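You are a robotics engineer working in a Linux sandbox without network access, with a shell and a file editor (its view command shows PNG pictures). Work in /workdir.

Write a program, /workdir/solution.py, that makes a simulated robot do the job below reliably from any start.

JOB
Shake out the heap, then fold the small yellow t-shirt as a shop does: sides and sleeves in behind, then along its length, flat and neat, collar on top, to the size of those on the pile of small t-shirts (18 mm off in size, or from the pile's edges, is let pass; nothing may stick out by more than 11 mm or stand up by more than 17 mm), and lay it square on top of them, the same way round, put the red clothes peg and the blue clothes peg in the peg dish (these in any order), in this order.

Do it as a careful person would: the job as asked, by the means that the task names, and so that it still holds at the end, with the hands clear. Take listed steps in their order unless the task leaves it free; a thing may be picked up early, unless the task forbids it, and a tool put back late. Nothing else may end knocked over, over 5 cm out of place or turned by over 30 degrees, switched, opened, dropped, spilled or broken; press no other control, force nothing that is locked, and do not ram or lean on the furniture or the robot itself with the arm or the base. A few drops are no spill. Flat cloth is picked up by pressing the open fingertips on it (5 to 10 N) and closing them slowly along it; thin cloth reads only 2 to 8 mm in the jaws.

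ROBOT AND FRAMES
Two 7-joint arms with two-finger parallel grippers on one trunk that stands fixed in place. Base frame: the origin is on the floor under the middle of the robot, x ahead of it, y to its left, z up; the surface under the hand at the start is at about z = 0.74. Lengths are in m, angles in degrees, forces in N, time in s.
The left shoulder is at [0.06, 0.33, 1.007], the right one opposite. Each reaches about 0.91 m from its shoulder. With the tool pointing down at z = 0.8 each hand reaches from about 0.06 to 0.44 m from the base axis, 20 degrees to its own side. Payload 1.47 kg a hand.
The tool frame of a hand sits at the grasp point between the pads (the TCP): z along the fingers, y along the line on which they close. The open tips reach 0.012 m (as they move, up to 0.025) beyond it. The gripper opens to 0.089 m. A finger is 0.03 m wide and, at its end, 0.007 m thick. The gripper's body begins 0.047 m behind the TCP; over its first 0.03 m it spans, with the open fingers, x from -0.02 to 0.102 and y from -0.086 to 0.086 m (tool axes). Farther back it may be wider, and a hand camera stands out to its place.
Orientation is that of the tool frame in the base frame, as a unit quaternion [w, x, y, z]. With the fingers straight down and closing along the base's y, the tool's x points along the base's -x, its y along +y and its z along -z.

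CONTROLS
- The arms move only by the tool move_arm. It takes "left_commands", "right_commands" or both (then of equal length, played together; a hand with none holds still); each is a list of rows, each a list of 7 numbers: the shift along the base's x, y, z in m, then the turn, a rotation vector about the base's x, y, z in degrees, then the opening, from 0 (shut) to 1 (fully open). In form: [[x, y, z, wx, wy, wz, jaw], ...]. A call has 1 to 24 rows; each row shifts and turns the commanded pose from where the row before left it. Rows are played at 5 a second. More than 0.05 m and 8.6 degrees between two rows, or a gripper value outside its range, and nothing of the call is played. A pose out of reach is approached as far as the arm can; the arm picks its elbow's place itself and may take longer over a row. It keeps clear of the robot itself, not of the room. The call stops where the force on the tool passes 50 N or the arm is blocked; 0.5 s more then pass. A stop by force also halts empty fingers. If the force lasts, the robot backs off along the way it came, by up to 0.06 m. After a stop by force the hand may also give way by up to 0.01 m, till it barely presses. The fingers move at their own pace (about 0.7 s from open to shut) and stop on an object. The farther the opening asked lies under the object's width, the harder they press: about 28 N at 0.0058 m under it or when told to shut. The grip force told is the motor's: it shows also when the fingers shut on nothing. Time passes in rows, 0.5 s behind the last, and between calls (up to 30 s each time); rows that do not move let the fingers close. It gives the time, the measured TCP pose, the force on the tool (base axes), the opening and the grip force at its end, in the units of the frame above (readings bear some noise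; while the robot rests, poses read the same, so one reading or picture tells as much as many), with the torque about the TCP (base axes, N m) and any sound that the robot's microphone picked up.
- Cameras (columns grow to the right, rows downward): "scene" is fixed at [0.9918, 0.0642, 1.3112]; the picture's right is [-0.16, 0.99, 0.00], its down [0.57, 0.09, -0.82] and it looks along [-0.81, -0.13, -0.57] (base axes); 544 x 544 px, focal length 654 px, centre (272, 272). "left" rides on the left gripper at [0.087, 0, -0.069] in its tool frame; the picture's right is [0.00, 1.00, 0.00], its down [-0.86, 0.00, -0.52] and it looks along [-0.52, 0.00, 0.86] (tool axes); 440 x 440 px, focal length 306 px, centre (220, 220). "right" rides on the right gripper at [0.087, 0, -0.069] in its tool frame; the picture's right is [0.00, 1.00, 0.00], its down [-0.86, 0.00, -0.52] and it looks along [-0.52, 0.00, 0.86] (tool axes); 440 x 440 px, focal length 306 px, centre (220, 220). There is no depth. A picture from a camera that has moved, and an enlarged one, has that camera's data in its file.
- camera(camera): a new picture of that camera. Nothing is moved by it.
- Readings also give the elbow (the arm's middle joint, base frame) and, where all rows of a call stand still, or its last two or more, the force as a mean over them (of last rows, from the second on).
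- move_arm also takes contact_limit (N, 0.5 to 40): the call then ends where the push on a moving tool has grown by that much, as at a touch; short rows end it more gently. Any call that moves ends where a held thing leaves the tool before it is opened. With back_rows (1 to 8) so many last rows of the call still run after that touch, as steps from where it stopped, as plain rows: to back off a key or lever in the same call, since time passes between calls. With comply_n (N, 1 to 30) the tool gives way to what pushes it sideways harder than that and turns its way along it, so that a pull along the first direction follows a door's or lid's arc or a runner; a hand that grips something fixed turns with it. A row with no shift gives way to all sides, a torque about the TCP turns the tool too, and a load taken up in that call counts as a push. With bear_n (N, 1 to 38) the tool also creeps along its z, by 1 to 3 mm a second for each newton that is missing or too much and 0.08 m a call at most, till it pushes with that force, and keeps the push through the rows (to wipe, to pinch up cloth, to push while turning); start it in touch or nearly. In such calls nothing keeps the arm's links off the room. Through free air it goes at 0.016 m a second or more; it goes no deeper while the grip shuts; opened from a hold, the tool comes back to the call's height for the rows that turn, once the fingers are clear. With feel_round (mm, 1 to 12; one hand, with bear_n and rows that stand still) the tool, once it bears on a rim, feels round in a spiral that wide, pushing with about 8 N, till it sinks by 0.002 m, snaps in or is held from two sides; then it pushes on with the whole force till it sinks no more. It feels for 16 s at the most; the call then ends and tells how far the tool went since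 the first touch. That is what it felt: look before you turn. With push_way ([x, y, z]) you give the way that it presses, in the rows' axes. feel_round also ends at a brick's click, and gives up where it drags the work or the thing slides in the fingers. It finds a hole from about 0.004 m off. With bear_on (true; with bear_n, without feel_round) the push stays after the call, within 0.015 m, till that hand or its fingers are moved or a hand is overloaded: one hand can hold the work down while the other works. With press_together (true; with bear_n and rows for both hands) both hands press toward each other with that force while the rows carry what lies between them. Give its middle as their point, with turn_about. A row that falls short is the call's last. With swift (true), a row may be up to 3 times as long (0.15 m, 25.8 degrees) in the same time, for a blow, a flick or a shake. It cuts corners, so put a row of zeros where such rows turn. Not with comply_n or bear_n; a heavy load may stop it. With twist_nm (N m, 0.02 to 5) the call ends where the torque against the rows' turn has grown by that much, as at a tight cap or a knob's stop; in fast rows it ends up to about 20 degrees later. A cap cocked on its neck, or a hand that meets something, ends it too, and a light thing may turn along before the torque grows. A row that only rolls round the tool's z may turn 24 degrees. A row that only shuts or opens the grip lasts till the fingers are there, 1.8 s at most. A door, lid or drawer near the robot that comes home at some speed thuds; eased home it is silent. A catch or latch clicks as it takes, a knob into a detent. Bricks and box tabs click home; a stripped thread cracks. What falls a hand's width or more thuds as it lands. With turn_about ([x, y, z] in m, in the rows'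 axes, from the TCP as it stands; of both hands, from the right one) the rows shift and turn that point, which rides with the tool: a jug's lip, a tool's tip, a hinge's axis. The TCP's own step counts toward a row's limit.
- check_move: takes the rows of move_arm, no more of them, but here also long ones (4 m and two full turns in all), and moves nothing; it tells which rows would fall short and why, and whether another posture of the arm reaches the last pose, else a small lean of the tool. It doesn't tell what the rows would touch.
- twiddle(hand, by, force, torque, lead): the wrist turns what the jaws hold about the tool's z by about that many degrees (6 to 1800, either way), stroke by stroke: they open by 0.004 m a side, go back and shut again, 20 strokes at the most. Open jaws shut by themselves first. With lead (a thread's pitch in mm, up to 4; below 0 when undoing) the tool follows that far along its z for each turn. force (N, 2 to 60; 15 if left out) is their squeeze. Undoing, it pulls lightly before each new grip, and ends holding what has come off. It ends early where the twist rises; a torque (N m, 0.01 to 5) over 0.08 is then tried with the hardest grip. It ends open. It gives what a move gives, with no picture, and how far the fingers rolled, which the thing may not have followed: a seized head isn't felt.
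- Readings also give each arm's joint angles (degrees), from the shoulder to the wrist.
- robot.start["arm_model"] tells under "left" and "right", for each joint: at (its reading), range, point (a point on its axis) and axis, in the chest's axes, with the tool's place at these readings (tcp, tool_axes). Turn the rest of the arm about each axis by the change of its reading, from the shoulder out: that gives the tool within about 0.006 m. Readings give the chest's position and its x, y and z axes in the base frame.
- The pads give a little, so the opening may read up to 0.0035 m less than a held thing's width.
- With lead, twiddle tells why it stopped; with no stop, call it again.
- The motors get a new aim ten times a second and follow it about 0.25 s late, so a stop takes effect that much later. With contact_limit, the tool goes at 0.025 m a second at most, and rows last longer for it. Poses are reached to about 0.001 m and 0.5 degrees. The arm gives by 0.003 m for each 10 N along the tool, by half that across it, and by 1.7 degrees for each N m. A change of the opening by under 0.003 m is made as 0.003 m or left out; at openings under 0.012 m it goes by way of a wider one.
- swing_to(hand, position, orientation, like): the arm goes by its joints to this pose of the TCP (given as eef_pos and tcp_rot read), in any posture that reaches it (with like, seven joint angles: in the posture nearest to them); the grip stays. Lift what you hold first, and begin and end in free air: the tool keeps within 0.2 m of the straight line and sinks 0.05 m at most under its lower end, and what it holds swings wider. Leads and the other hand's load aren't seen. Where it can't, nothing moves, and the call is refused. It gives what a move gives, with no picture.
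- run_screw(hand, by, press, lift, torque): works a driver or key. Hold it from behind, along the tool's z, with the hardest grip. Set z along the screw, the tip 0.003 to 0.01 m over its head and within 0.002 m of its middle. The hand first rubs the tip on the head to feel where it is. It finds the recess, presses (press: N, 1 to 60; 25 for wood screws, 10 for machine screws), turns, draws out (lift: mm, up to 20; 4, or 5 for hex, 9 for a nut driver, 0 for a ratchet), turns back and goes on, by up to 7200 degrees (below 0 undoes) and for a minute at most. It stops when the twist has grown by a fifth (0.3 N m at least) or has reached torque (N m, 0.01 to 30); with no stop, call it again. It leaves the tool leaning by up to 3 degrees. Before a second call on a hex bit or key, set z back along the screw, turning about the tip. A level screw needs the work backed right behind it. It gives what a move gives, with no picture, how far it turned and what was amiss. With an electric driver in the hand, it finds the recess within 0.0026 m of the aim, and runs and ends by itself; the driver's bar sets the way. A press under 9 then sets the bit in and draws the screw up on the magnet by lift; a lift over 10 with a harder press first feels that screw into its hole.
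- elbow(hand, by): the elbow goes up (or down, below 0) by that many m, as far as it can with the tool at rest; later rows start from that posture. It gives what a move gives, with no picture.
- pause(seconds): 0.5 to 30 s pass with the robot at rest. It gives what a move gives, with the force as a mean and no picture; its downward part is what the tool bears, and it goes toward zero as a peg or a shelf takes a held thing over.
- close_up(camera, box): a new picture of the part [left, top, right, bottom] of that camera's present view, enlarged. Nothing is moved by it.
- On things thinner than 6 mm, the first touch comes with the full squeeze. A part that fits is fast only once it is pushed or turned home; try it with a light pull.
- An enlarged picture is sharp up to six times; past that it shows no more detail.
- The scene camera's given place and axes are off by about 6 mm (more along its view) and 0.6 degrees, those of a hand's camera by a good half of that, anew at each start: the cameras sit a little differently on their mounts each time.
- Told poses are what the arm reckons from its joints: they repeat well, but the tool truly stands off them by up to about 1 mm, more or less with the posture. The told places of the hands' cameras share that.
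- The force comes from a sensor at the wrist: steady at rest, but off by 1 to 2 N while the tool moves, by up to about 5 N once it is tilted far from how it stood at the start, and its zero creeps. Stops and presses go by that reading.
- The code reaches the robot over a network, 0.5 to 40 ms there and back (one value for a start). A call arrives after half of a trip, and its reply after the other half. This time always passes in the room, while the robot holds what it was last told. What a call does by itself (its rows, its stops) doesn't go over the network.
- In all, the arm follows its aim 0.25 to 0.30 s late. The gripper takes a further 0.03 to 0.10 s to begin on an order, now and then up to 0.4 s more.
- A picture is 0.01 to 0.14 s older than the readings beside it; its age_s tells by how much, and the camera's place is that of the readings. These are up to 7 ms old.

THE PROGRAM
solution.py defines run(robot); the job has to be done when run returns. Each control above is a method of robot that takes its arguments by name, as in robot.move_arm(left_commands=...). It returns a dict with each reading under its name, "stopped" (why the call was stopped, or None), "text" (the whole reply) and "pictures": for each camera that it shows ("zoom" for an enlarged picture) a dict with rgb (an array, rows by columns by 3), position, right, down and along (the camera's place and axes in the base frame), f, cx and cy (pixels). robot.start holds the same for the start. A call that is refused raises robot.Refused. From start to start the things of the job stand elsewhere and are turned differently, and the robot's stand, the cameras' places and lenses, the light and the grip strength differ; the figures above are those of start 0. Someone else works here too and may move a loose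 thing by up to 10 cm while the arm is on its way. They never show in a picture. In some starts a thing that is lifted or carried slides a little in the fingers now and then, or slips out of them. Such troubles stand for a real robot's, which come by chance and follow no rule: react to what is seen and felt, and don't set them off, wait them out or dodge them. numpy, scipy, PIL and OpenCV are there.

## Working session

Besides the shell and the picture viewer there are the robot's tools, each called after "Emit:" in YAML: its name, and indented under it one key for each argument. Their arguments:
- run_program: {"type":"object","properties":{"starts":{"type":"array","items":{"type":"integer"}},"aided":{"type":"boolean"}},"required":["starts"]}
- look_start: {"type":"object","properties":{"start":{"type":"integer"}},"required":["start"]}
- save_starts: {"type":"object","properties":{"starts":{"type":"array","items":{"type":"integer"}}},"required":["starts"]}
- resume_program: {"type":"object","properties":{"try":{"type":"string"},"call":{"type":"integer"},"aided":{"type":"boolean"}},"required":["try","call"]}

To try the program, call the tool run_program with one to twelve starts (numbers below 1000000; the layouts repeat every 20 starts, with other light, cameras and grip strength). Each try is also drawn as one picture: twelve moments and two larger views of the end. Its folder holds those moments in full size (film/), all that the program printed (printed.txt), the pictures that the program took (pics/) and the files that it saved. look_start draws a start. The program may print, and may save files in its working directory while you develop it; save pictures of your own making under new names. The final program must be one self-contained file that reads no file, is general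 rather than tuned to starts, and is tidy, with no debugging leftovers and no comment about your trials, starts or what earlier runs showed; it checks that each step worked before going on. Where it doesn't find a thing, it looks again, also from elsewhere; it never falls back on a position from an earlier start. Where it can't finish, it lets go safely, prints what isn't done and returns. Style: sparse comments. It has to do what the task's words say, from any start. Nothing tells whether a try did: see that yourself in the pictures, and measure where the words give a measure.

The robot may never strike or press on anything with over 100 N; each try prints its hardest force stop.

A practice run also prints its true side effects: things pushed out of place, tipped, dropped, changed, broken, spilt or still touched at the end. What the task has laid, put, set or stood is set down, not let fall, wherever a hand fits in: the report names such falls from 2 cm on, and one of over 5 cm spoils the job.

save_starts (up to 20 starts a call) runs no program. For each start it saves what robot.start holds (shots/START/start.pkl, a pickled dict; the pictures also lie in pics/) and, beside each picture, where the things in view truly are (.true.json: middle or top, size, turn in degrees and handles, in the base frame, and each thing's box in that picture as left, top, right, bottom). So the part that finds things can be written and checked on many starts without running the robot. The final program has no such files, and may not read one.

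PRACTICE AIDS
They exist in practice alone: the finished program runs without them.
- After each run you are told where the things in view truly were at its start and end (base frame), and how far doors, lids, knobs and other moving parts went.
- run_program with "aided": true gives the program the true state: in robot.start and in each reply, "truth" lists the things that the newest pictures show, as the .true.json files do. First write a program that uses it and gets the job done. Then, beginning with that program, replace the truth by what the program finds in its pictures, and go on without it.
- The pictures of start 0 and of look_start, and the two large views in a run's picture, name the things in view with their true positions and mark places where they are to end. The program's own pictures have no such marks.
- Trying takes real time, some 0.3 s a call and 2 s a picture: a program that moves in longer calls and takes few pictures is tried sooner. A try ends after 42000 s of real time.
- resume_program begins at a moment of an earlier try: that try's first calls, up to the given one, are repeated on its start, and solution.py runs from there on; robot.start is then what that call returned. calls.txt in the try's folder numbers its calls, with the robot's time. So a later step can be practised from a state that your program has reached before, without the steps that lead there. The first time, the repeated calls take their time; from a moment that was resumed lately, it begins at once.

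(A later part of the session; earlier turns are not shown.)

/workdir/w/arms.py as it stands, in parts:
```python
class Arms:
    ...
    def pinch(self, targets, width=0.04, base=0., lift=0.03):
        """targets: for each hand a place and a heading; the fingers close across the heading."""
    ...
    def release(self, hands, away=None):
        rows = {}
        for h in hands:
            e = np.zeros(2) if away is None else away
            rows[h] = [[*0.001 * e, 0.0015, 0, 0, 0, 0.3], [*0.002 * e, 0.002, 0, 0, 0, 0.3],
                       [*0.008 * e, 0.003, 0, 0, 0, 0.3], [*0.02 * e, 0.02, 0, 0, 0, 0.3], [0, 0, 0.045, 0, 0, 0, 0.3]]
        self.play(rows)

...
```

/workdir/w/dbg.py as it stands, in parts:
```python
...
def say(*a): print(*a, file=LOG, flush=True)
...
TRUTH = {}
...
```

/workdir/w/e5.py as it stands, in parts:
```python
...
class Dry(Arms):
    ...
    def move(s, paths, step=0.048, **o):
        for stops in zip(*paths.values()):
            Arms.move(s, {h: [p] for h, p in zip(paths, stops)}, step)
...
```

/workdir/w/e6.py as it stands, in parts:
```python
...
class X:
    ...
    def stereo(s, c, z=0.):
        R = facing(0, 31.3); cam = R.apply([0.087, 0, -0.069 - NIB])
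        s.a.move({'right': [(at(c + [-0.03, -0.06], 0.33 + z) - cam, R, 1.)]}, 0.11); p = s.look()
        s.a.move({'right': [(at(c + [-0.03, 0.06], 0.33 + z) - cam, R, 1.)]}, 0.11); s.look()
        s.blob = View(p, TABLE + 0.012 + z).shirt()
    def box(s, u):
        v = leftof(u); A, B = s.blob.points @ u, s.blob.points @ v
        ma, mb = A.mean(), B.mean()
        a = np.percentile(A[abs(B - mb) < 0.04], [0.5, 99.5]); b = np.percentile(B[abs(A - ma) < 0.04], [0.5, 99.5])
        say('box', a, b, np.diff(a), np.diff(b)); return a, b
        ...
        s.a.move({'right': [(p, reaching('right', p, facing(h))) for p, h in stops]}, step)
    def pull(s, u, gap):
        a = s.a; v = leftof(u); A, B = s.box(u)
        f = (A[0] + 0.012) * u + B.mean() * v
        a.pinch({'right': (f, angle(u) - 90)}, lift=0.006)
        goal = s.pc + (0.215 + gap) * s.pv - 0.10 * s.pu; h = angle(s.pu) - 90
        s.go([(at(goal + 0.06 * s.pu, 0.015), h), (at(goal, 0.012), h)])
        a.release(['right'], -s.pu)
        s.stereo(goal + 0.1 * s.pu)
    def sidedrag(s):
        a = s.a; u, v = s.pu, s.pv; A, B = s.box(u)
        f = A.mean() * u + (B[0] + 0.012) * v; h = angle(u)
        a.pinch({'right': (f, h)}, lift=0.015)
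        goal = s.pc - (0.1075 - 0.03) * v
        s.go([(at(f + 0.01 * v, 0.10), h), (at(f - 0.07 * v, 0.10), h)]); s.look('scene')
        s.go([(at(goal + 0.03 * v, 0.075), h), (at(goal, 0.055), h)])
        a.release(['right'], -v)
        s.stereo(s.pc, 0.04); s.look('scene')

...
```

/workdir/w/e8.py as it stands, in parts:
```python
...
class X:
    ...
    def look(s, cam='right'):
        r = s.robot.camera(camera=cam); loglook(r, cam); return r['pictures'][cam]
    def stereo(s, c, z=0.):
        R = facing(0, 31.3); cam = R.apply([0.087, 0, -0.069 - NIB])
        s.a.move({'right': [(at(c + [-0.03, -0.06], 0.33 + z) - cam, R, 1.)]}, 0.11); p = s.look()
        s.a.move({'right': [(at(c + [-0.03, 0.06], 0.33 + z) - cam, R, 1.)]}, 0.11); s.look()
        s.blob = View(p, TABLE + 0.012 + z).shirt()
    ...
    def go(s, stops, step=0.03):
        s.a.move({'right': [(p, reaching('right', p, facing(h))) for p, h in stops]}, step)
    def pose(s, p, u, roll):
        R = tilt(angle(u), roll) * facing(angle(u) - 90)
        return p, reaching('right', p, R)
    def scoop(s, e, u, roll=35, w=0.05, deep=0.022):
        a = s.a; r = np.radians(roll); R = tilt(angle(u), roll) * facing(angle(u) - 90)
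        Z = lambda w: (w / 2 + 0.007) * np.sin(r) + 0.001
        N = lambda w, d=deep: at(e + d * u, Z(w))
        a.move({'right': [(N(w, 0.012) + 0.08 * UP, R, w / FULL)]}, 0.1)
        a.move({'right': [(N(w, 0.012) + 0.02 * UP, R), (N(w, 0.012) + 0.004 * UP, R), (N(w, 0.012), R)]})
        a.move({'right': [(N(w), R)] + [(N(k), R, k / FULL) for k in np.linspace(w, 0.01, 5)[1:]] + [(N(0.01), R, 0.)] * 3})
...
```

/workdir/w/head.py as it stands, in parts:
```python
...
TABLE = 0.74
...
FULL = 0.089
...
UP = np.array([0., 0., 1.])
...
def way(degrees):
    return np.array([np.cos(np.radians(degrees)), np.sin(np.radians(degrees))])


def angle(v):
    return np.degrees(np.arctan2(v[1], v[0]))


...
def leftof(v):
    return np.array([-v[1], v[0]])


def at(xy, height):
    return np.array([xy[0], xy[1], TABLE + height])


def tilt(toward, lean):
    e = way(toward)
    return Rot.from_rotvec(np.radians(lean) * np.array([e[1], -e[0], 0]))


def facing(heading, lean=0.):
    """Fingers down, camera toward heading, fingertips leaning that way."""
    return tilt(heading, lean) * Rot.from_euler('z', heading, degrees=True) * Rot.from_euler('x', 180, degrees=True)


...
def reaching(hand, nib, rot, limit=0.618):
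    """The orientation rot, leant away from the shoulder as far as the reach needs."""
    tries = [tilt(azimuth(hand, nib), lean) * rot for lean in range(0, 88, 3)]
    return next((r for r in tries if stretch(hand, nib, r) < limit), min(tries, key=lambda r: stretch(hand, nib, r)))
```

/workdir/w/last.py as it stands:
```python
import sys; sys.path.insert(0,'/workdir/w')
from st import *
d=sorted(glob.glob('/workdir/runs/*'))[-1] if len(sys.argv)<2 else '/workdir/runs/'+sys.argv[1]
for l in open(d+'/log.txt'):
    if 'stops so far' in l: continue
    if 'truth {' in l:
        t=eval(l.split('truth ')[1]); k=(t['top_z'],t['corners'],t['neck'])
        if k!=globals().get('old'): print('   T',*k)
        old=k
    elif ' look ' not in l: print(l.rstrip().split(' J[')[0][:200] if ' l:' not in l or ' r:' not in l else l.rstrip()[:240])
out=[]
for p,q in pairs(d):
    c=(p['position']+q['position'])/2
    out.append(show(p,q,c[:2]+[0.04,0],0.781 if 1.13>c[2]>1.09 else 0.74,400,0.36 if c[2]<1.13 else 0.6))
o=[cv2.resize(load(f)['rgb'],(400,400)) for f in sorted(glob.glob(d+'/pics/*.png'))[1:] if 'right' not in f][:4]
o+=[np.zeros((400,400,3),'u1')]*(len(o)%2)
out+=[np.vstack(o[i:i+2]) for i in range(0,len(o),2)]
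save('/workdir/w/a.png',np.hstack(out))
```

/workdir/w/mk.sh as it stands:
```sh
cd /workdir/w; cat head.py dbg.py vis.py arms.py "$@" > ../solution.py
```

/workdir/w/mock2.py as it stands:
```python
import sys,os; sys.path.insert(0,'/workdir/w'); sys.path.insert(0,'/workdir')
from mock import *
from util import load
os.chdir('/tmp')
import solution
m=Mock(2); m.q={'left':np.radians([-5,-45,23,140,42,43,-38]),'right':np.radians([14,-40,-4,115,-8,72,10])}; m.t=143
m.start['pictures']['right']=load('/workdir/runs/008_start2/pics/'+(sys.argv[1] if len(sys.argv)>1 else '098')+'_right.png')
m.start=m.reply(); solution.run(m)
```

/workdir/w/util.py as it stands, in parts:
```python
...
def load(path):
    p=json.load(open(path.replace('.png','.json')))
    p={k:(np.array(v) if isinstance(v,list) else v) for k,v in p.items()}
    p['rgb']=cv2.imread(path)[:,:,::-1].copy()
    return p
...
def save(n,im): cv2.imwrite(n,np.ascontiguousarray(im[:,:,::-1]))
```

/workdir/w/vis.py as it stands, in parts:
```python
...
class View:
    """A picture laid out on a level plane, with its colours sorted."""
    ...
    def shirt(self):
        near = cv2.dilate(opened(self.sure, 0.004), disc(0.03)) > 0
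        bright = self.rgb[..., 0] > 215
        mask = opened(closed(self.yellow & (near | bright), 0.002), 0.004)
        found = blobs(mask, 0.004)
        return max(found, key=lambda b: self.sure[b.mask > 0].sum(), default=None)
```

View /workdir/w/a.png

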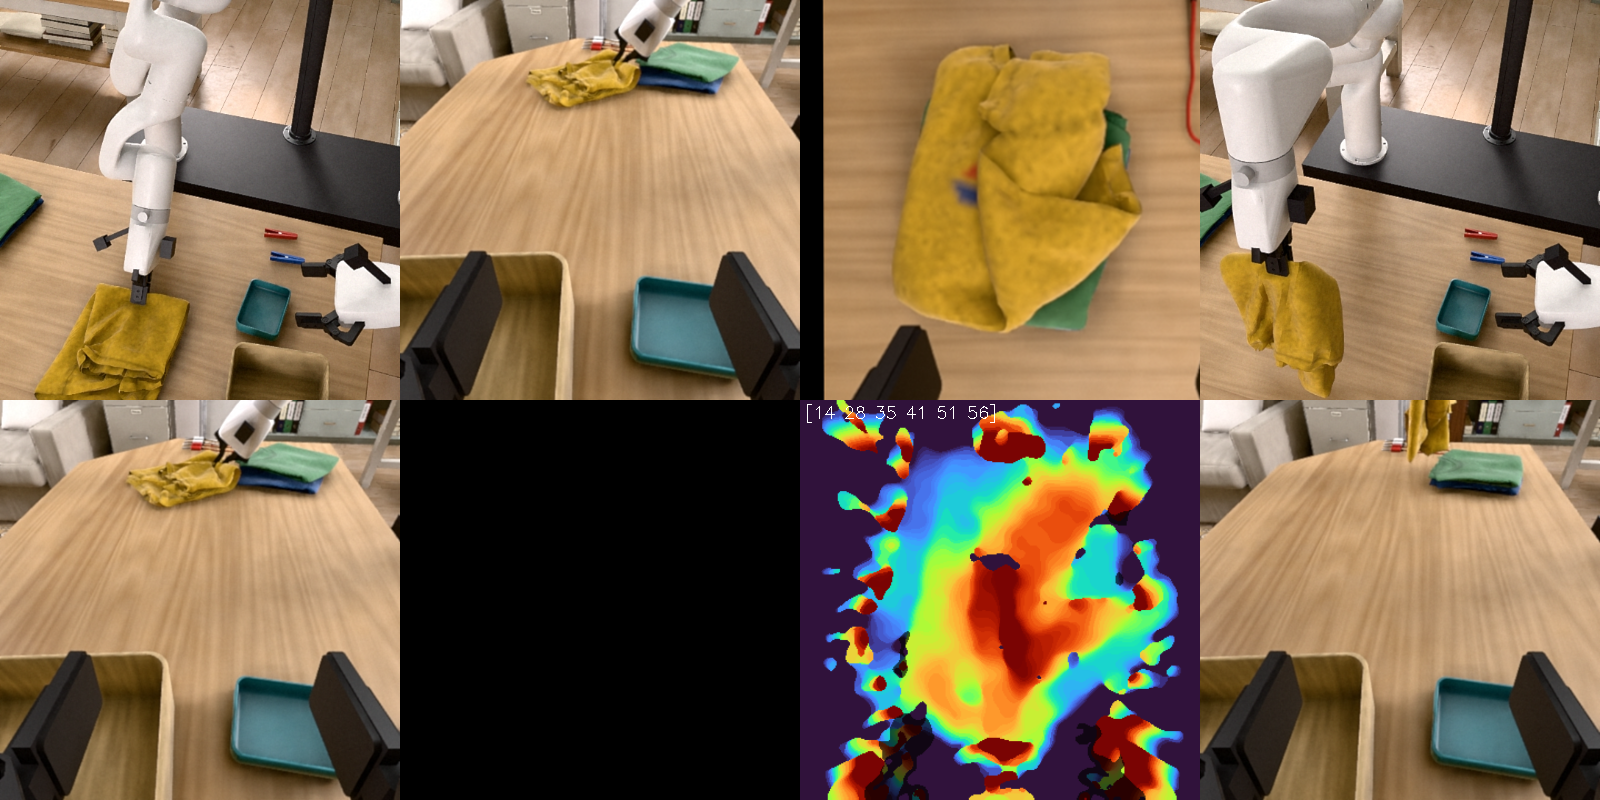

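```bash
cd /workdir; grep -o "#[0-9]* \[.*\] [a-z.]* r:.*J.*" runs/012_start2/log.txt runs/013_start2/log.txt -h | sed 's/F\[.*J/J/' | cut -c1-120; python3 - <<'E'
import sys; sys.path.insert(0,'w')
from util import *
fs=sorted(glob.glob('runs/012_start2/pics/*.png'))
a=load(fs[-1])['rgb']; b=load(fs[1])['rgb'][330:544,70:284]; c=load(fs[2])['rgb'][10:160,120:390]
print(fs)
save('w/a.png',np.hstack([cv2.resize(a,(520,520)),cv2.resize(b,(520,520),interpolation=cv2.INTER_CUBIC),cv2.resize(c,(936,520),interpolation=cv2.INTER_CUBIC)]))
E
```

```text
#3 [148.0s/11] over.scoop r:[ 0.502 -0.215  0.86 ] J[-64 -11  82 157  -3 -10 111] 
#4 [150.2s/37] over.scoop r:[ 0.5   -0.214  0.779] J[-115  -26  130  156  -16  -28  128] 
#5 [157.5s/207] over.scoop r:[ 0.512 -0.214  0.768] J[-119  -28  134  152  -18  -28  130] 
#7 [160.9s/308] over r:[ 0.569 -0.641  0.779] J[-175  -77  104  100  -65  -73  176] 
#9 [161.7s/332] over r:[ 0.569 -0.642  0.783] J[-176  -76  104  100  -65  -73  176] 
#11 [164.9s/418] over r:[ 0.32  -0.619  0.853] J[-175  -56   91  143  -86  -81  139] 
#12 [165.6s/438] over r:[ 0.319 -0.619  0.852] J[-176  -58   91  143  -85  -84  139] 
#13 [166.4s/456] over.stereo r:[ 0.322 -0.622  0.863] J[-175  -47   92  142  -90  -74  133] 
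#15 [168.2s/472] over.stereo r:[ 0.333 -0.576  1.006] J[-144  -26   64  128 -121  -72   74] 
#3 [148.6s/12] hang.scoop r:[ 0.5   -0.214  0.859] J[-63 -11  81 158  -2 -10 111] 
#4 [150.0s/22] hang.scoop r:[ 0.502 -0.214  0.779] J[-115  -26  130  155  -16  -27  128] 
#5 [157.4s/188] hang.scoop r:[ 0.511 -0.213  0.768] J[-119  -29  133  153  -18  -28  130] 
#6 [160.3s/250] hang r:[ 0.69  -0.205  1.092] J[-145  -34  139   58   24   86   88] 
#8 [165.3s/397] hang r:[ 0.556 -0.659  1.086] J[-175  -52   92   58   56  108 -137] 
#10 [169.5s/507] hang r:[ 0.307 -0.619  0.815] J[  20  -28  -79  164   33    0 -176] 
#11 [171.9s/542] hang r:[ 0.272 -0.612  0.92 ] J[ -29  -38  -37  162    3   31 -145] 
#12 [173.6s/546] hang.stereo r:[ 0.333 -0.697  1.006] J[-32 -16 -30 132  26  49 -77] 
#14 [174.7s/550] hang.stereo r:[ 0.332 -0.575  1.006] J[-37 -38 -15 152  20  46 -62] 
['runs/012_start2/pics/100_right.png', 'runs/012_start2/pics/106_scene.png', 'runs/012_start2/pics/108_left.png', 'runs/012_start2/pics/110_left.png', 'runs/012_start2/pics/115_right.png', 'runs/012_start2/pics/117_right.png']
```

View /workdir/w/a.png

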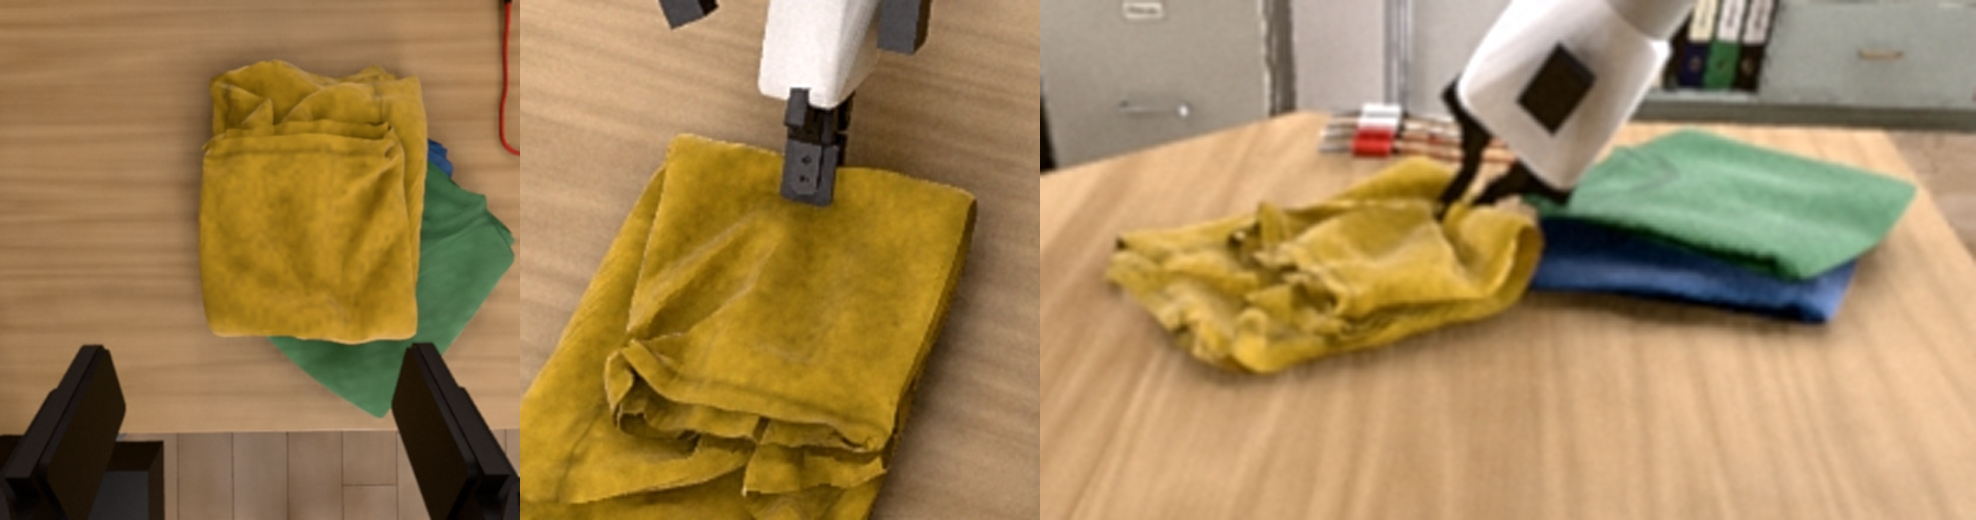

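```bash
cd /workdir; python3 - <<'E'
s=open('w/e8.py').read()
s=s[:s.index('    def pose(')]
s+='''    def scoop(s, e, n, heading, roll=35, w=0.05, deep=0.026):
        a = s.a; r = np.radians(roll); R = tilt(angle(n), roll) * facing(heading)
        Z = lambda w: (w / 2 + 0.007) * np.sin(r) + 0.001
        N = lambda w, d=deep: at(e + d * n, Z(w))
        a.move({'right': [(N(w, 0.008) + 0.07 * UP, R, w / FULL)]}, 0.1)
        a.move({'right': [(N(w, 0.008) + 0.02 * UP, R), (N(w, 0.008) + 0.004 * UP, R), (N(w, 0.008), R), (N(w), R)]})
        t = np.r_[leftof(n), 0] * 0.0012
        a.move({'right': [(N(k) + t * (-1) ** i, R, j / FULL) for i, (k, j) in enumerate([(0.045, 0.038), (0.036, 0.025), (0.026, 0.012), (0.016, 0), (0.011, 0), (0.01, 0), (0.01, 0), (0.012, 0)])]})
    def turn(s, u):
        a = s.a; v = leftof(u); h = angle(u)
        e = np.array([0.628, -0.113])
        s.scoop(e, -v, h); s.look('scene')
        def P(y, z, roll): p = at(e - y * v, z); return p, reaching('right', p, tilt(angle(-v), roll) * facing(h))
        a.move({'right': [P(0.035, 0.06, 30), P(0.09, 0.125, 20), P(0.2, 0.165, 0)]}, 0.035); s.look('scene'); s.look('left')
        a.move({'right': [P(0.3, 0.14, -15), P(0.37, 0.08, -25), P(0.40, 0.03, -25), P(0.405, 0.014, -25)]}, 0.035)
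        a.move({'right': [(*P(0.407, 0.017, -25), 0.2), (*P(0.41, 0.02, -25), 0.45), P(0.435, 0.04, -25), P(0.435, 0.12, -20)]})
        s.stereo(e - 0.32 * v - 0.02 * u)

def run(robot):
    x = X(robot); a = x.a
    a.move({'left': [(np.array([0.56, 0.2, 1.0]), facing(-85, 60), 1.)]})
    x.turn(way(3))
    say(TRUTH.get('small folded green t-shirt'))
'''
open('w/e9.py','w').write(s)
E
sh w/mk.sh e9.py; python3 w/mock2.py;  grep -v "truth\|look" /tmp/log.txt | cut -c1-200
```

```text
clock 1798500768.954417
#2 [144.9s/0] run l:[0.558 0.221 1.012] F[0. 0. 0.] w0.089 J[   8    9  -20  114   64   81 -122] 
#3 [146.6s/0] turn.scoop r:[ 0.628 -0.107  0.849] F[0. 0. 0.] w0.05 J[ 23  50  16  66 -41  88  43] 
#4 [148.1s/0] turn.scoop r:[ 0.629 -0.125  0.779] F[0. 0. 0.] w0.05 J[ 22  54  15  71 -43  80  46] 
#5 [150.2s/0] turn.scoop r:[ 0.628 -0.125  0.768] F[0. 0. 0.] w0.004 J[ 22  55  15  72 -43  79  47] 
#7 [152.5s/0] turn r:[ 0.638 -0.313  0.929] F[0. 0. 0.] w0.004 J[-19  24  25  93 -11  65   6] 
#10 [155.0s/0] turn r:[ 0.65  -0.528  0.776] F[0. 0. 0.] w0.004 J[-41  55  23  71   3  68 -30] 
#11 [156.5s/0] turn r:[ 0.651 -0.556  0.883] F[0. 0. 0.] w0.0401 J[-40  48  22  64   2  79 -27] 
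#12 [157.4s/0] turn.stereo r:[ 0.556 -0.494  0.966] F[0. 0. 0.] w0.089 J[-51  -6  31 134  33  25 -46] 
#14 [158.3s/0] turn.stereo r:[ 0.556 -0.374  0.966] F[0. 0. 0.] w0.089 J[-46 -14  42 141  31  21 -29] 
{'name': 'small folded green t-shirt', 'centre': [0.421, -0.639, 0.771], 'size': [0.215, 0.244, 0.021], 'yaw': -100.0, 'tilt': 0, 'foot_top_z': [0.761, 0.781], 'box': [0, 26, 40, 199]}
```

```bash
cd /workdir; python3 - <<'E'
s=open('w/e9.py').read()
e6=open('w/e6.py').read()
s=s[:s.index('    def turn(')]+e6[e6.index('    def pull('):e6.index('    def sidedrag')]
s=s.replace("s.stereo(goal + 0.1 * s.pu)","s.stereo(goal + 0.1 * s.pu + [0, 0.04])").replace("R, 1.)]}, 0.11); s.look()\n        s.blob = View(p, TABLE + 0.012 + z)","R, 1.)]}, 0.11); p = s.look()\n        s.blob = View(p, TABLE + 0.016 + z)")
s+='''    def turn(s, u):
        a = s.a; v = leftof(u); h = angle(u); A, B = s.box(u)
        e = A.mean() * u + B[1] * v
        s.scoop(e, -v, h); s.look('scene')
        def P(y, z, roll): p = at(e - y * v, z); return p, reaching('right', p, tilt(angle(-v), roll) * facing(h))
        a.move({'right': [P(0.035, 0.06, 30), P(0.09, 0.125, 20), P(0.2, 0.175, 0)]}, 0.035); s.look('scene'); s.look('left')
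        u, v = s.pu, s.pv; h = angle(u); e = s.pc + 0.1075 * v
        a.move({'right': [P(0.04, 0.19, -10), P(0.12, 0.165, -20)]}, 0.035); s.look('left')
        a.move({'right': [P(0.17, 0.11, -30), P(0.187, 0.07, -35), P(0.19, 0.055, -35)]}, 0.03)
        a.move({'right': [(*P(0.192, 0.058, -35), 0.2), (*P(0.195, 0.06, -35), 0.45), P(0.225, 0.075, -35), P(0.225, 0.16, -25)]})
        s.stereo(s.pc - 0.02 * u, 0.04)

def run(robot):
    x = X(robot); a = x.a
    a.move({'left': [(np.array([0.56, 0.2, 1.0]), facing(-85, 60), 1.)]})
    x.blob = View(robot.start['pictures']['right'], 0.76).shirt()
    x.pull(way(3), 0.04)
    x.turn(way(-1))
    say(TRUTH.get('small folded green t-shirt'))
'''
open('w/e9.py','w').write(s)
E
sh w/mk.sh e9.py; python3 w/mock2.py;  grep ">" /tmp/log.txt | cut -c1-200; tail -1 /tmp/log.txt
```

```text
{'name': 'small folded green t-shirt', 'centre': [0.421, -0.639, 0.771], 'size': [0.215, 0.244, 0.021], 'yaw': -100.0, 'tilt': 0, 'foot_top_z': [0.761, 0.781], 'box': [0, 26, 40, 199]}
```

Emit:
resume_program:
  try: "008_start2"
  call: 78
  aided: true

```text
start 2: the program ran to its end; ended at 174 s after 25 calls; force stops 0; side effects: none; picture: runs/014_start2/film.png
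truly, at the start (base frame, m): small yellow t-shirt middle [0.437, -0.296, 0.776], its own corners (two of the hem, then the upper outer ends) [[0.354, -0.287, 0.742], [0.445, -0.27, 0.742], [0.455, -0.398, 0.741], [0.38, -0.223, 0.741]], the middle of its top edge [0.533, -0.36, 0.742], 17% lying open; red clothes peg middle [0.264, 0.023, 0.745], turned -83.0 degrees; peg dish top [0.474, 0.031, 0.744], turned -93.0 degrees; blue clothes peg middle [0.327, 0.051, 0.745], turned -86.0 degrees; peg dish middle [0.474, 0.031, 0.754], turned -93.0 degrees; small folded green t-shirt middle [0.421, -0.639, 0.771], turned -100.0 degrees; small folded blue t-shirt middle [0.418, -0.654, 0.75], turned -102.0 degrees; small linen hamper middle [0.7, 0.077, 0.785], turned -84.0 degrees
truly, at the end (base frame, m): small yellow t-shirt middle [0.426, -0.62, 0.795], its own corners (two of the hem, then the upper outer ends) [[0.51, -0.558, 0.794], [0.459, -0.71, 0.793], [0.469, -0.736, 0.8], [0.493, -0.562, 0.801]], the middle of its top edge [0.556, -0.616, 0.768], 31% lying open; red clothes peg middle [0.264, 0.023, 0.745], turned -83.0 degrees; peg dish top [0.474, 0.031, 0.744], turned -93.0 degrees; blue clothes peg middle [0.327, 0.051, 0.745], turned -86.0 degrees; small folded green t-shirt middle [0.419, -0.643, 0.771], turned -101.0 degrees; small folded blue t-shirt middle [0.417, -0.654, 0.75], turned -103.0 degrees; small linen hamper middle [0.695, 0.096, 0.785], turned -83.0 degrees; peg dish middle [0.474, 0.031, 0.754], turned -93.0 degrees; red patch lead middle [0.556, -0.85, 0.743]
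```

```bash
cd /workdir; python3 w/last.py
```

```text
   T 0.781 [[0.765, -0.315, 0.748], [0.757, -0.116, 0.755], [0.508, -0.111, 0.759], [0.532, -0.309, 0.754]] [0.77, -0.222, 0.742]
clock 1798500823.7266247
#2 [145.6s/6] run l:[0.559 0.221 1.013] F[ 1.  -0.1  0.5] w0.0888
box [0.488 0.744] [-0.344 -0.133] [0.256] [0.212]
#3 [147.7s/12] pull.pinch r:[ 0.512 -0.212  0.835] F[0.4 0.5 0. ] w0.0403
#4 [148.8s/29] pull.pinch r:[ 0.514 -0.212  0.77 ] F[0.7 0.2 6.8] w0.0407
#5 [151.4s/85] pull.pinch r:[ 0.513 -0.212  0.773] F[0.5 0.5 1.6] w0.0048
#6 [154.7s/161] pull.go r:[ 0.366 -0.371  0.776] F[0.9 0.1 1.2] w0.0048
#7 [156.3s/188] pull.release r:[ 0.335 -0.365  0.847] F[0.3 0.2 0.7] w0.0269
#8 [158.0s/191] pull.stereo r:[ 0.397 -0.408  0.966] F[-0.2 -0.1  0.3] w0.0888
   T 0.781 [[0.605, -0.289, 0.756], [0.354, -0.276, 0.757], [0.365, -0.465, 0.753], [0.6, -0.489, 0.748]] [0.612, -0.397, 0.743]
#10 [159.0s/194] pull.stereo r:[ 0.397 -0.287  0.965] F[0.3 0.5 0.3] w0.0888
box [0.352 0.608] [-0.464 -0.262] [0.255] [0.202]
#12 [160.3s/198] turn.scoop r:[ 0.475 -0.266  0.849] F[-0.1 -0.4  0. ] w0.0504
#13 [161.9s/209] turn.scoop r:[ 0.476 -0.282  0.779] F[0.  0.5 0.1] w0.0504
#14 [164.0s/264] turn.scoop r:[ 0.475 -0.283  0.77 ] F[0.  0.1 4.8] w0.0084
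   T 0.782 [[0.596, -0.28, 0.759], [0.358, -0.272, 0.756], [0.366, -0.465, 0.755], [0.6, -0.489, 0.748]] [0.611, -0.396, 0.744]
#16 [166.4s/328] turn r:[ 0.471 -0.471  0.938] F[ 0.1  0.1 -0.1] w0.0076
   T 0.944 [[0.597, -0.494, 0.749], [0.621, -0.447, 0.749], [0.4, -0.399, 0.89], [0.361, -0.487, 0.755]] [0.595, -0.424, 0.793]
   T 0.944 [[0.597, -0.494, 0.749], [0.621, -0.447, 0.749], [0.399, -0.4, 0.89], [0.362, -0.487, 0.755]] [0.594, -0.421, 0.792]
#19 [168.5s/385] turn r:[ 0.417 -0.659  0.928] F[0.1 0.8 0.4] w0.0076
   T 0.935 [[0.573, -0.511, 0.741], [0.352, -0.496, 0.771], [0.348, -0.617, 0.881], [0.536, -0.677, 0.875]] [0.548, -0.609, 0.781]
#21 [170.3s/443] turn r:[ 0.404 -0.734  0.815] F[-0.3  0.9  2.1] w0.0076
#22 [172.0s/501] turn r:[ 0.399 -0.764  0.921] F[-0.1  0.1  0.7] w0.0399
#23 [173.3s/507] turn.stereo r:[ 0.333 -0.695  1.005] F[0.  0.  0.1] w0.0888
   T 0.85 [[0.557, -0.512, 0.754], [0.336, -0.518, 0.796], [0.317, -0.704, 0.82], [0.53, -0.724, 0.786]] [0.556, -0.616, 0.768]
#25 [174.4s/513] turn.stereo r:[ 0.332 -0.576  1.006] F[ 0.3  0.4 -0.1] w0.0888
{'name': 'small folded green t-shirt', 'centre': [0.419, -0.643, 0.771], 'size': [0.215, 0.244, 0.021], 'yaw': -101.0, 'tilt': 0, 'foot_top_z': [0.761, 0.781]}
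```

View /workdir/w/a.png

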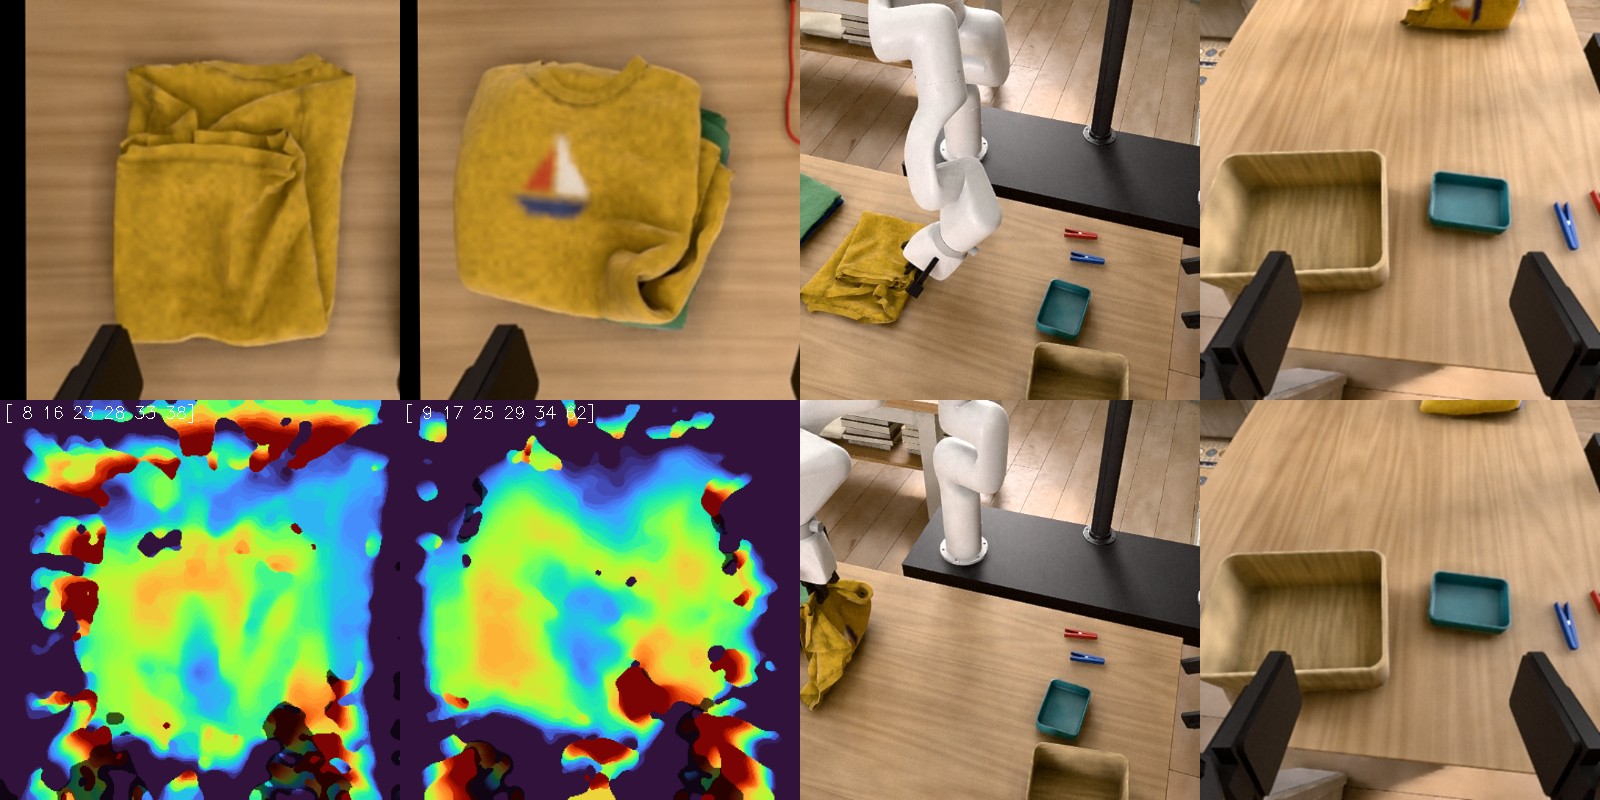

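```bash
cd /workdir; ls runs/014_start2/film; python3 - <<'E'
import sys; sys.path.insert(0,'w')
from util import *
fs=sorted(glob.glob('runs/014_start2/pics/*.png'))
a=load(fs[-2])['rgb'][10:350,20:360]; b=load(fs[-1])['rgb'][10:350,100:440]
fl=sorted(glob.glob('runs/014_start2/film/*.png'))
im=cv2.imread(fl[-1])[...,::-1]; print(im.shape)
R=lambda x:cv2.resize(x,(600,600),interpolation=cv2.INTER_CUBIC)
F=cv2.imread('runs/014_start2/film.png')[...,::-1]; print(F.shape)
save('w/a.png',np.hstack([R(a),R(b)]))
E
```

```text
00_144s.png
01_144s.png
02_151s.png
03_151s.png
04_160s.png
05_160s.png
06_164s.png
07_164s.png
08_166s.png
09_166s.png
10_174s.png
11_174s.png
(400, 640, 3)
(1000, 1280, 3)
```

View /workdir/w/a.png

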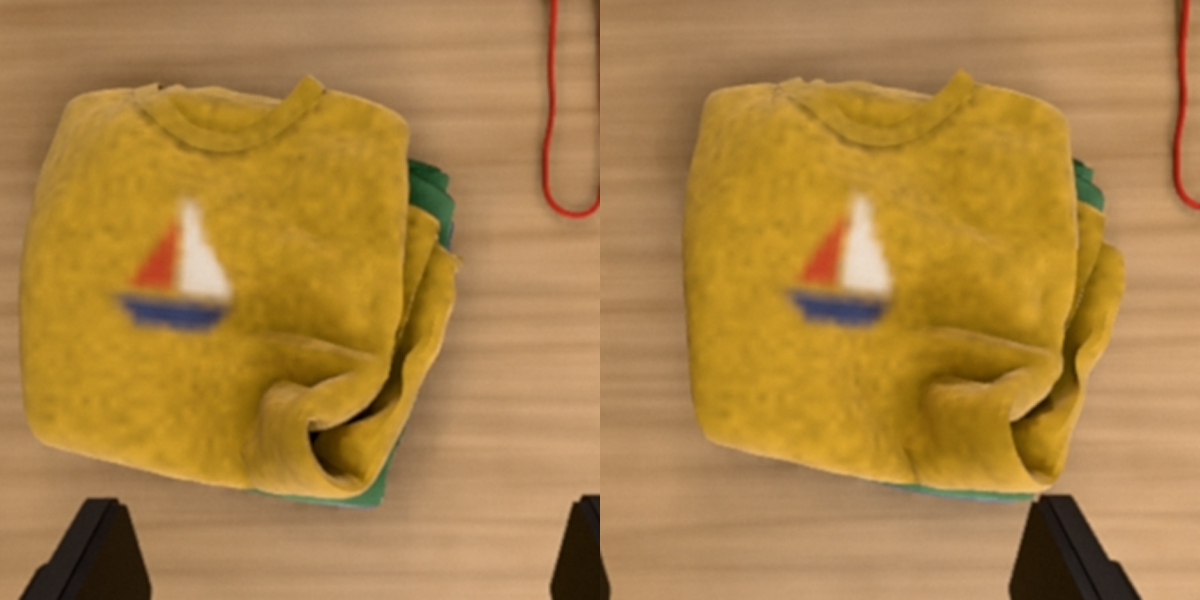

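```bash
cd /workdir; python3 - <<'E'
s=open('w/e9.py').read()
s=s[:s.index('    def scoop(')]
s+='''    def tow(s, u, R=0.1, H=0.125, tail=0.03):
        a = s.a; v = leftof(u); pu, pv = s.pu, s.pv
        f = np.array([0.503, -0.214]) + 0.012 * u
        a.pinch({'right': (f, angle(u) - 90)}, 0.045, lift=0.008)
        def stop(pivot, th, z, under=0., L=0.19):
            rel = max(0, z - 0.02 - under); l = np.sqrt(L ** 2 - rel ** 2) - 0.1 * rel
            return at(pivot + l * way(th), z), th + 90 - 360
        p0 = f + 0.19 * u; th0 = angle(u) + 180; th1 = angle(pu) + 270
        Q = lambda x, y: s.pc + x * pu + y * pv
        end = -0.122 + 0.03 + 0.19
        stops = [stop(p0, t, 0.02) for t in np.linspace(th0, th1, 5)[1:]]
        stops += [stop(Q(end + tail + R, 0.38), th1, 0.05), stop(Q(end + tail + R, 0.31), th1, H)]
        s.go(stops, 0.04); s.look('left')
        stops = [stop(Q(end + tail + R, R), th1, H)]
        for t in np.linspace(0, 90, 7)[1:]:
            stops.append(stop(Q(end + tail + R * np.cos(np.radians(t)), R - R * np.sin(np.radians(t))), th1 - t, H, 0.04 * t / 90))
        s.go(stops[:4], 0.04); s.look('left')
        s.go(stops[4:] + [stop(Q(end, 0), th1 - 90, H, 0.04)], 0.04); s.look('left'); say(TRUTH.get('small folded green t-shirt'))
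        s.go([stop(Q(end, 0), th1 - 90, z, 0.04) for z in (0.1, 0.075, 0.058)], 0.03)
        a.release(['right'], -pu)
        s.stereo(s.pc - 0.02 * pu, 0.04)

def run(robot):
    x = X(robot); a = x.a
    a.move({'left': [(np.array([0.56, -0.02, 1.05]), facing(-90, 78), 1.)]})
    x.tow(way(3))
    say(TRUTH.get('small folded green t-shirt'))
'''
open('w/e10.py','w').write(s)
E
sh w/mk.sh e10.py; python3 w/mock2.py;  grep -v "truth\|look\|name" /tmp/log.txt | cut -c1-200
```

```text
clock 1798501561.7779071
#2 [145.1s/0] run l:[0.56  0.003 1.055] F[0. 0. 0.] w0.089 J[  17   14   -5  111   88   74 -123] 
#3 [146.8s/0] tow.pinch r:[ 0.515 -0.213  0.835] F[0. 0. 0.] w0.045 J[ -4  11  19 127  -5  42 105] 
#4 [147.9s/0] tow.pinch r:[ 0.515 -0.213  0.765] F[0. 0. 0.] w0.045 J[ -3  21  16 129 -11  32 109] 
#5 [150.4s/0] tow.pinch r:[ 0.515 -0.213  0.772] F[0. 0. 0.] w0.004 J[ -3  20  17 129 -10  33 109] 
#6 [154.5s/0] tow.go r:[ 0.673 -0.519  0.889] F[0. 0. 0.] w0.004 J[-34  40  24  76 -17  67   2] 
#8 [157.4s/0] tow.go r:[ 0.49  -0.737  0.889] F[0. 0. 0.] w0.004 J[-55  28  14  93  -8  60  16] 
#10 [159.3s/0] tow.go r:[ 0.348 -0.626  0.889] F[0. 0. 0.] w0.004 J[-56  -5  10 136   1  49  53] 
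#12 [160.4s/0] tow.go r:[ 0.33  -0.623  0.822] F[0. 0. 0.] w0.004 J[-57   1   9 143   0  36  53] 
#13 [161.9s/0] tow.release r:[ 0.3   -0.618  0.893] F[0. 0. 0.] w0.0267 J[-58 -13   7 143   2  49  48] 
#14 [163.6s/0] tow.stereo r:[ 0.333 -0.695  1.006] F[0. 0. 0.] w0.089 J[-35 -16 -27 132  27  50 -78] 
#16 [164.5s/0] tow.stereo r:[ 0.333 -0.576  1.006] F[0. 0. 0.] w0.089 J[-37 -38 -15 152  20  47 -62] 
```

```bash
cd /workdir; ls; ls w; wc -l w/*.py; cat w/head.py; cat w/dbg.py; cat w/mk.sh
```

```text
pics
runs
shots
solution.py
start0
w
a.png
arms.py
b.png
dbg.py
e1.py
e10.py
e2.py
e3.py
e4.py
e5.py
e6.py
e7.py
e8.py
e9.py
ends.py
feas.py
head.py
kin.py
last.py
lib0.py
lib1.py
lib2.py
mk.sh
mock.py
mock2.py
rowsview.py
rv.py
seg0.py
segt.py
sheet.py
st.py
starts0.png
starts1.png
starts2.png
starts3.png
t1.py
tri.py
util.py
vis.py
  101 w/arms.py
   28 w/dbg.py
   13 w/e1.py
   46 w/e10.py
   13 w/e2.py
   55 w/e3.py
  107 w/e4.py
  202 w/e5.py
   54 w/e6.py
   55 w/e7.py
   59 w/e8.py
   54 w/e9.py
   16 w/ends.py
   28 w/feas.py
   65 w/head.py
   45 w/kin.py
   18 w/last.py
   62 w/lib0.py
   98 w/lib1.py
  129 w/lib2.py
   54 w/mock.py
    8 w/mock2.py
   32 w/rowsview.py
   36 w/rv.py
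   17 w/seg0.py
   19 w/segt.py
   14 w/sheet.py
   33 w/st.py
   11 w/t1.py
   19 w/tri.py
   26 w/util.py
   79 w/vis.py
 1596 total
import cv2
import numpy as np
from numpy.linalg import norm
from scipy.spatial.transform import Rotation as Rot

TABLE = 0.74
HANDS = ('left', 'right')
SHOULDER = {'left': np.array([0.06, 0.33, 1.007]), 'right': np.array([0.06, -0.33, 1.007])}
POSTURE = {'left': [30, 10, 0, 80, 0, 100, 0], 'right': [10, 10, 0, 80, 0, 100, 0]}
FULL = 0.089
NIB = 0.024
UP = np.array([0., 0., 1.])


def unit(v):
    return np.asarray(v, float) / (norm(v) + 1e-12)


def way(degrees):
    return np.array([np.cos(np.radians(degrees)), np.sin(np.radians(degrees))])


def angle(v):
    return np.degrees(np.arctan2(v[1], v[0]))


def wrap(a, period=360):
    return (a + period / 2) % period - period / 2


def leftof(v):
    return np.array([-v[1], v[0]])


def at(xy, height):
    return np.array([xy[0], xy[1], TABLE + height])


def tilt(toward, lean):
    e = way(toward)
    return Rot.from_rotvec(np.radians(lean) * np.array([e[1], -e[0], 0]))


def facing(heading, lean=0.):
    """Fingers down, camera toward heading, fingertips leaning that way."""
    return tilt(heading, lean) * Rot.from_euler('z', heading, degrees=True) * Rot.from_euler('x', 180, degrees=True)


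def azimuth(hand, p):
    return angle(np.asarray(p)[:2] - SHOULDER[hand][:2])


def stretch(hand, nib, rot):
    """Distance from shoulder to wrist that a fingertip pose asks for."""
    z = rot.apply(UP)
    flange = np.asarray(nib) - (0.247 + NIB) * z - SHOULDER[hand]
    return norm(flange - 0.076 * unit(flange - (flange @ z) * z))


def reaching(hand, nib, rot, limit=0.618):
    """The orientation rot, leant away from the shoulder as far as the reach needs."""
    tries = [tilt(azimuth(hand, nib), lean) * rot for lean in range(0, 88, 3)]
    return next((r for r in tries if stretch(hand, nib, r) < limit), min(tries, key=lambda r: stretch(hand, nib, r)))


import sys, time
np.set_printoptions(precision=3, suppress=True, linewidth=200)
LOG = open('log.txt', 'w'); T0 = time.time(); CALL = [0]
def say(*a): print(*a, file=LOG, flush=True)
def log(r, hs):
    CALL[0] += 1
    f = sys._getframe(1); names = []
    while f and f.f_code.co_name != 'run': names.append(f.f_code.co_name); f = f.f_back
    tag = '.'.join(n for n in names[::-1] if n not in ('play', 'move'))
    say(f"#{CALL[0]} [{r['time_s']:.1f}s/{time.time()-T0:.0f}] {tag or 'run'}", *[f"{h[0]}:{np.array(r[h+'_eef_pos'])} F{np.array(r[h+'_force'])} w{r[h+'_width']} J{np.round(r[h+'_joint angles']).astype(int)}" for h in hs], r['stopped'] or '')
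    for l in r['text'].split('\n'):
        k = l.split(':')[0]
        if l and not (k.startswith(('left_', 'right_', 'chest', 'time_s', 'truth')) or 'allow a turn' in k): say('     >', l[:260])
TRUTH = {}
def loglook(r, cam):
    CALL[0] += 1
    say(f'#{CALL[0]} look', cam)
    for t in r.get('truth') or []:
        if 'centre' in t: TRUTH[t['name']] = t
        if 'yellow' in t['name']: say('   truth', {k: v for k, v in t.items() if k not in ('name', 'box')})
import signal
def _dog(*a): raise SystemExit('watchdog')
try:
    signal.signal(signal.SIGVTALRM, _dog); signal.setitimer(signal.ITIMER_VIRTUAL, 400, 5)
except Exception as e: say('no watchdog', e)
try:
    import resource; resource.setrlimit(resource.RLIMIT_CPU, (900, 900))
except Exception as e: say('no rlimit', e)
cd /workdir/w; cat head.py dbg.py vis.py arms.py "$@" > ../solution.py
```

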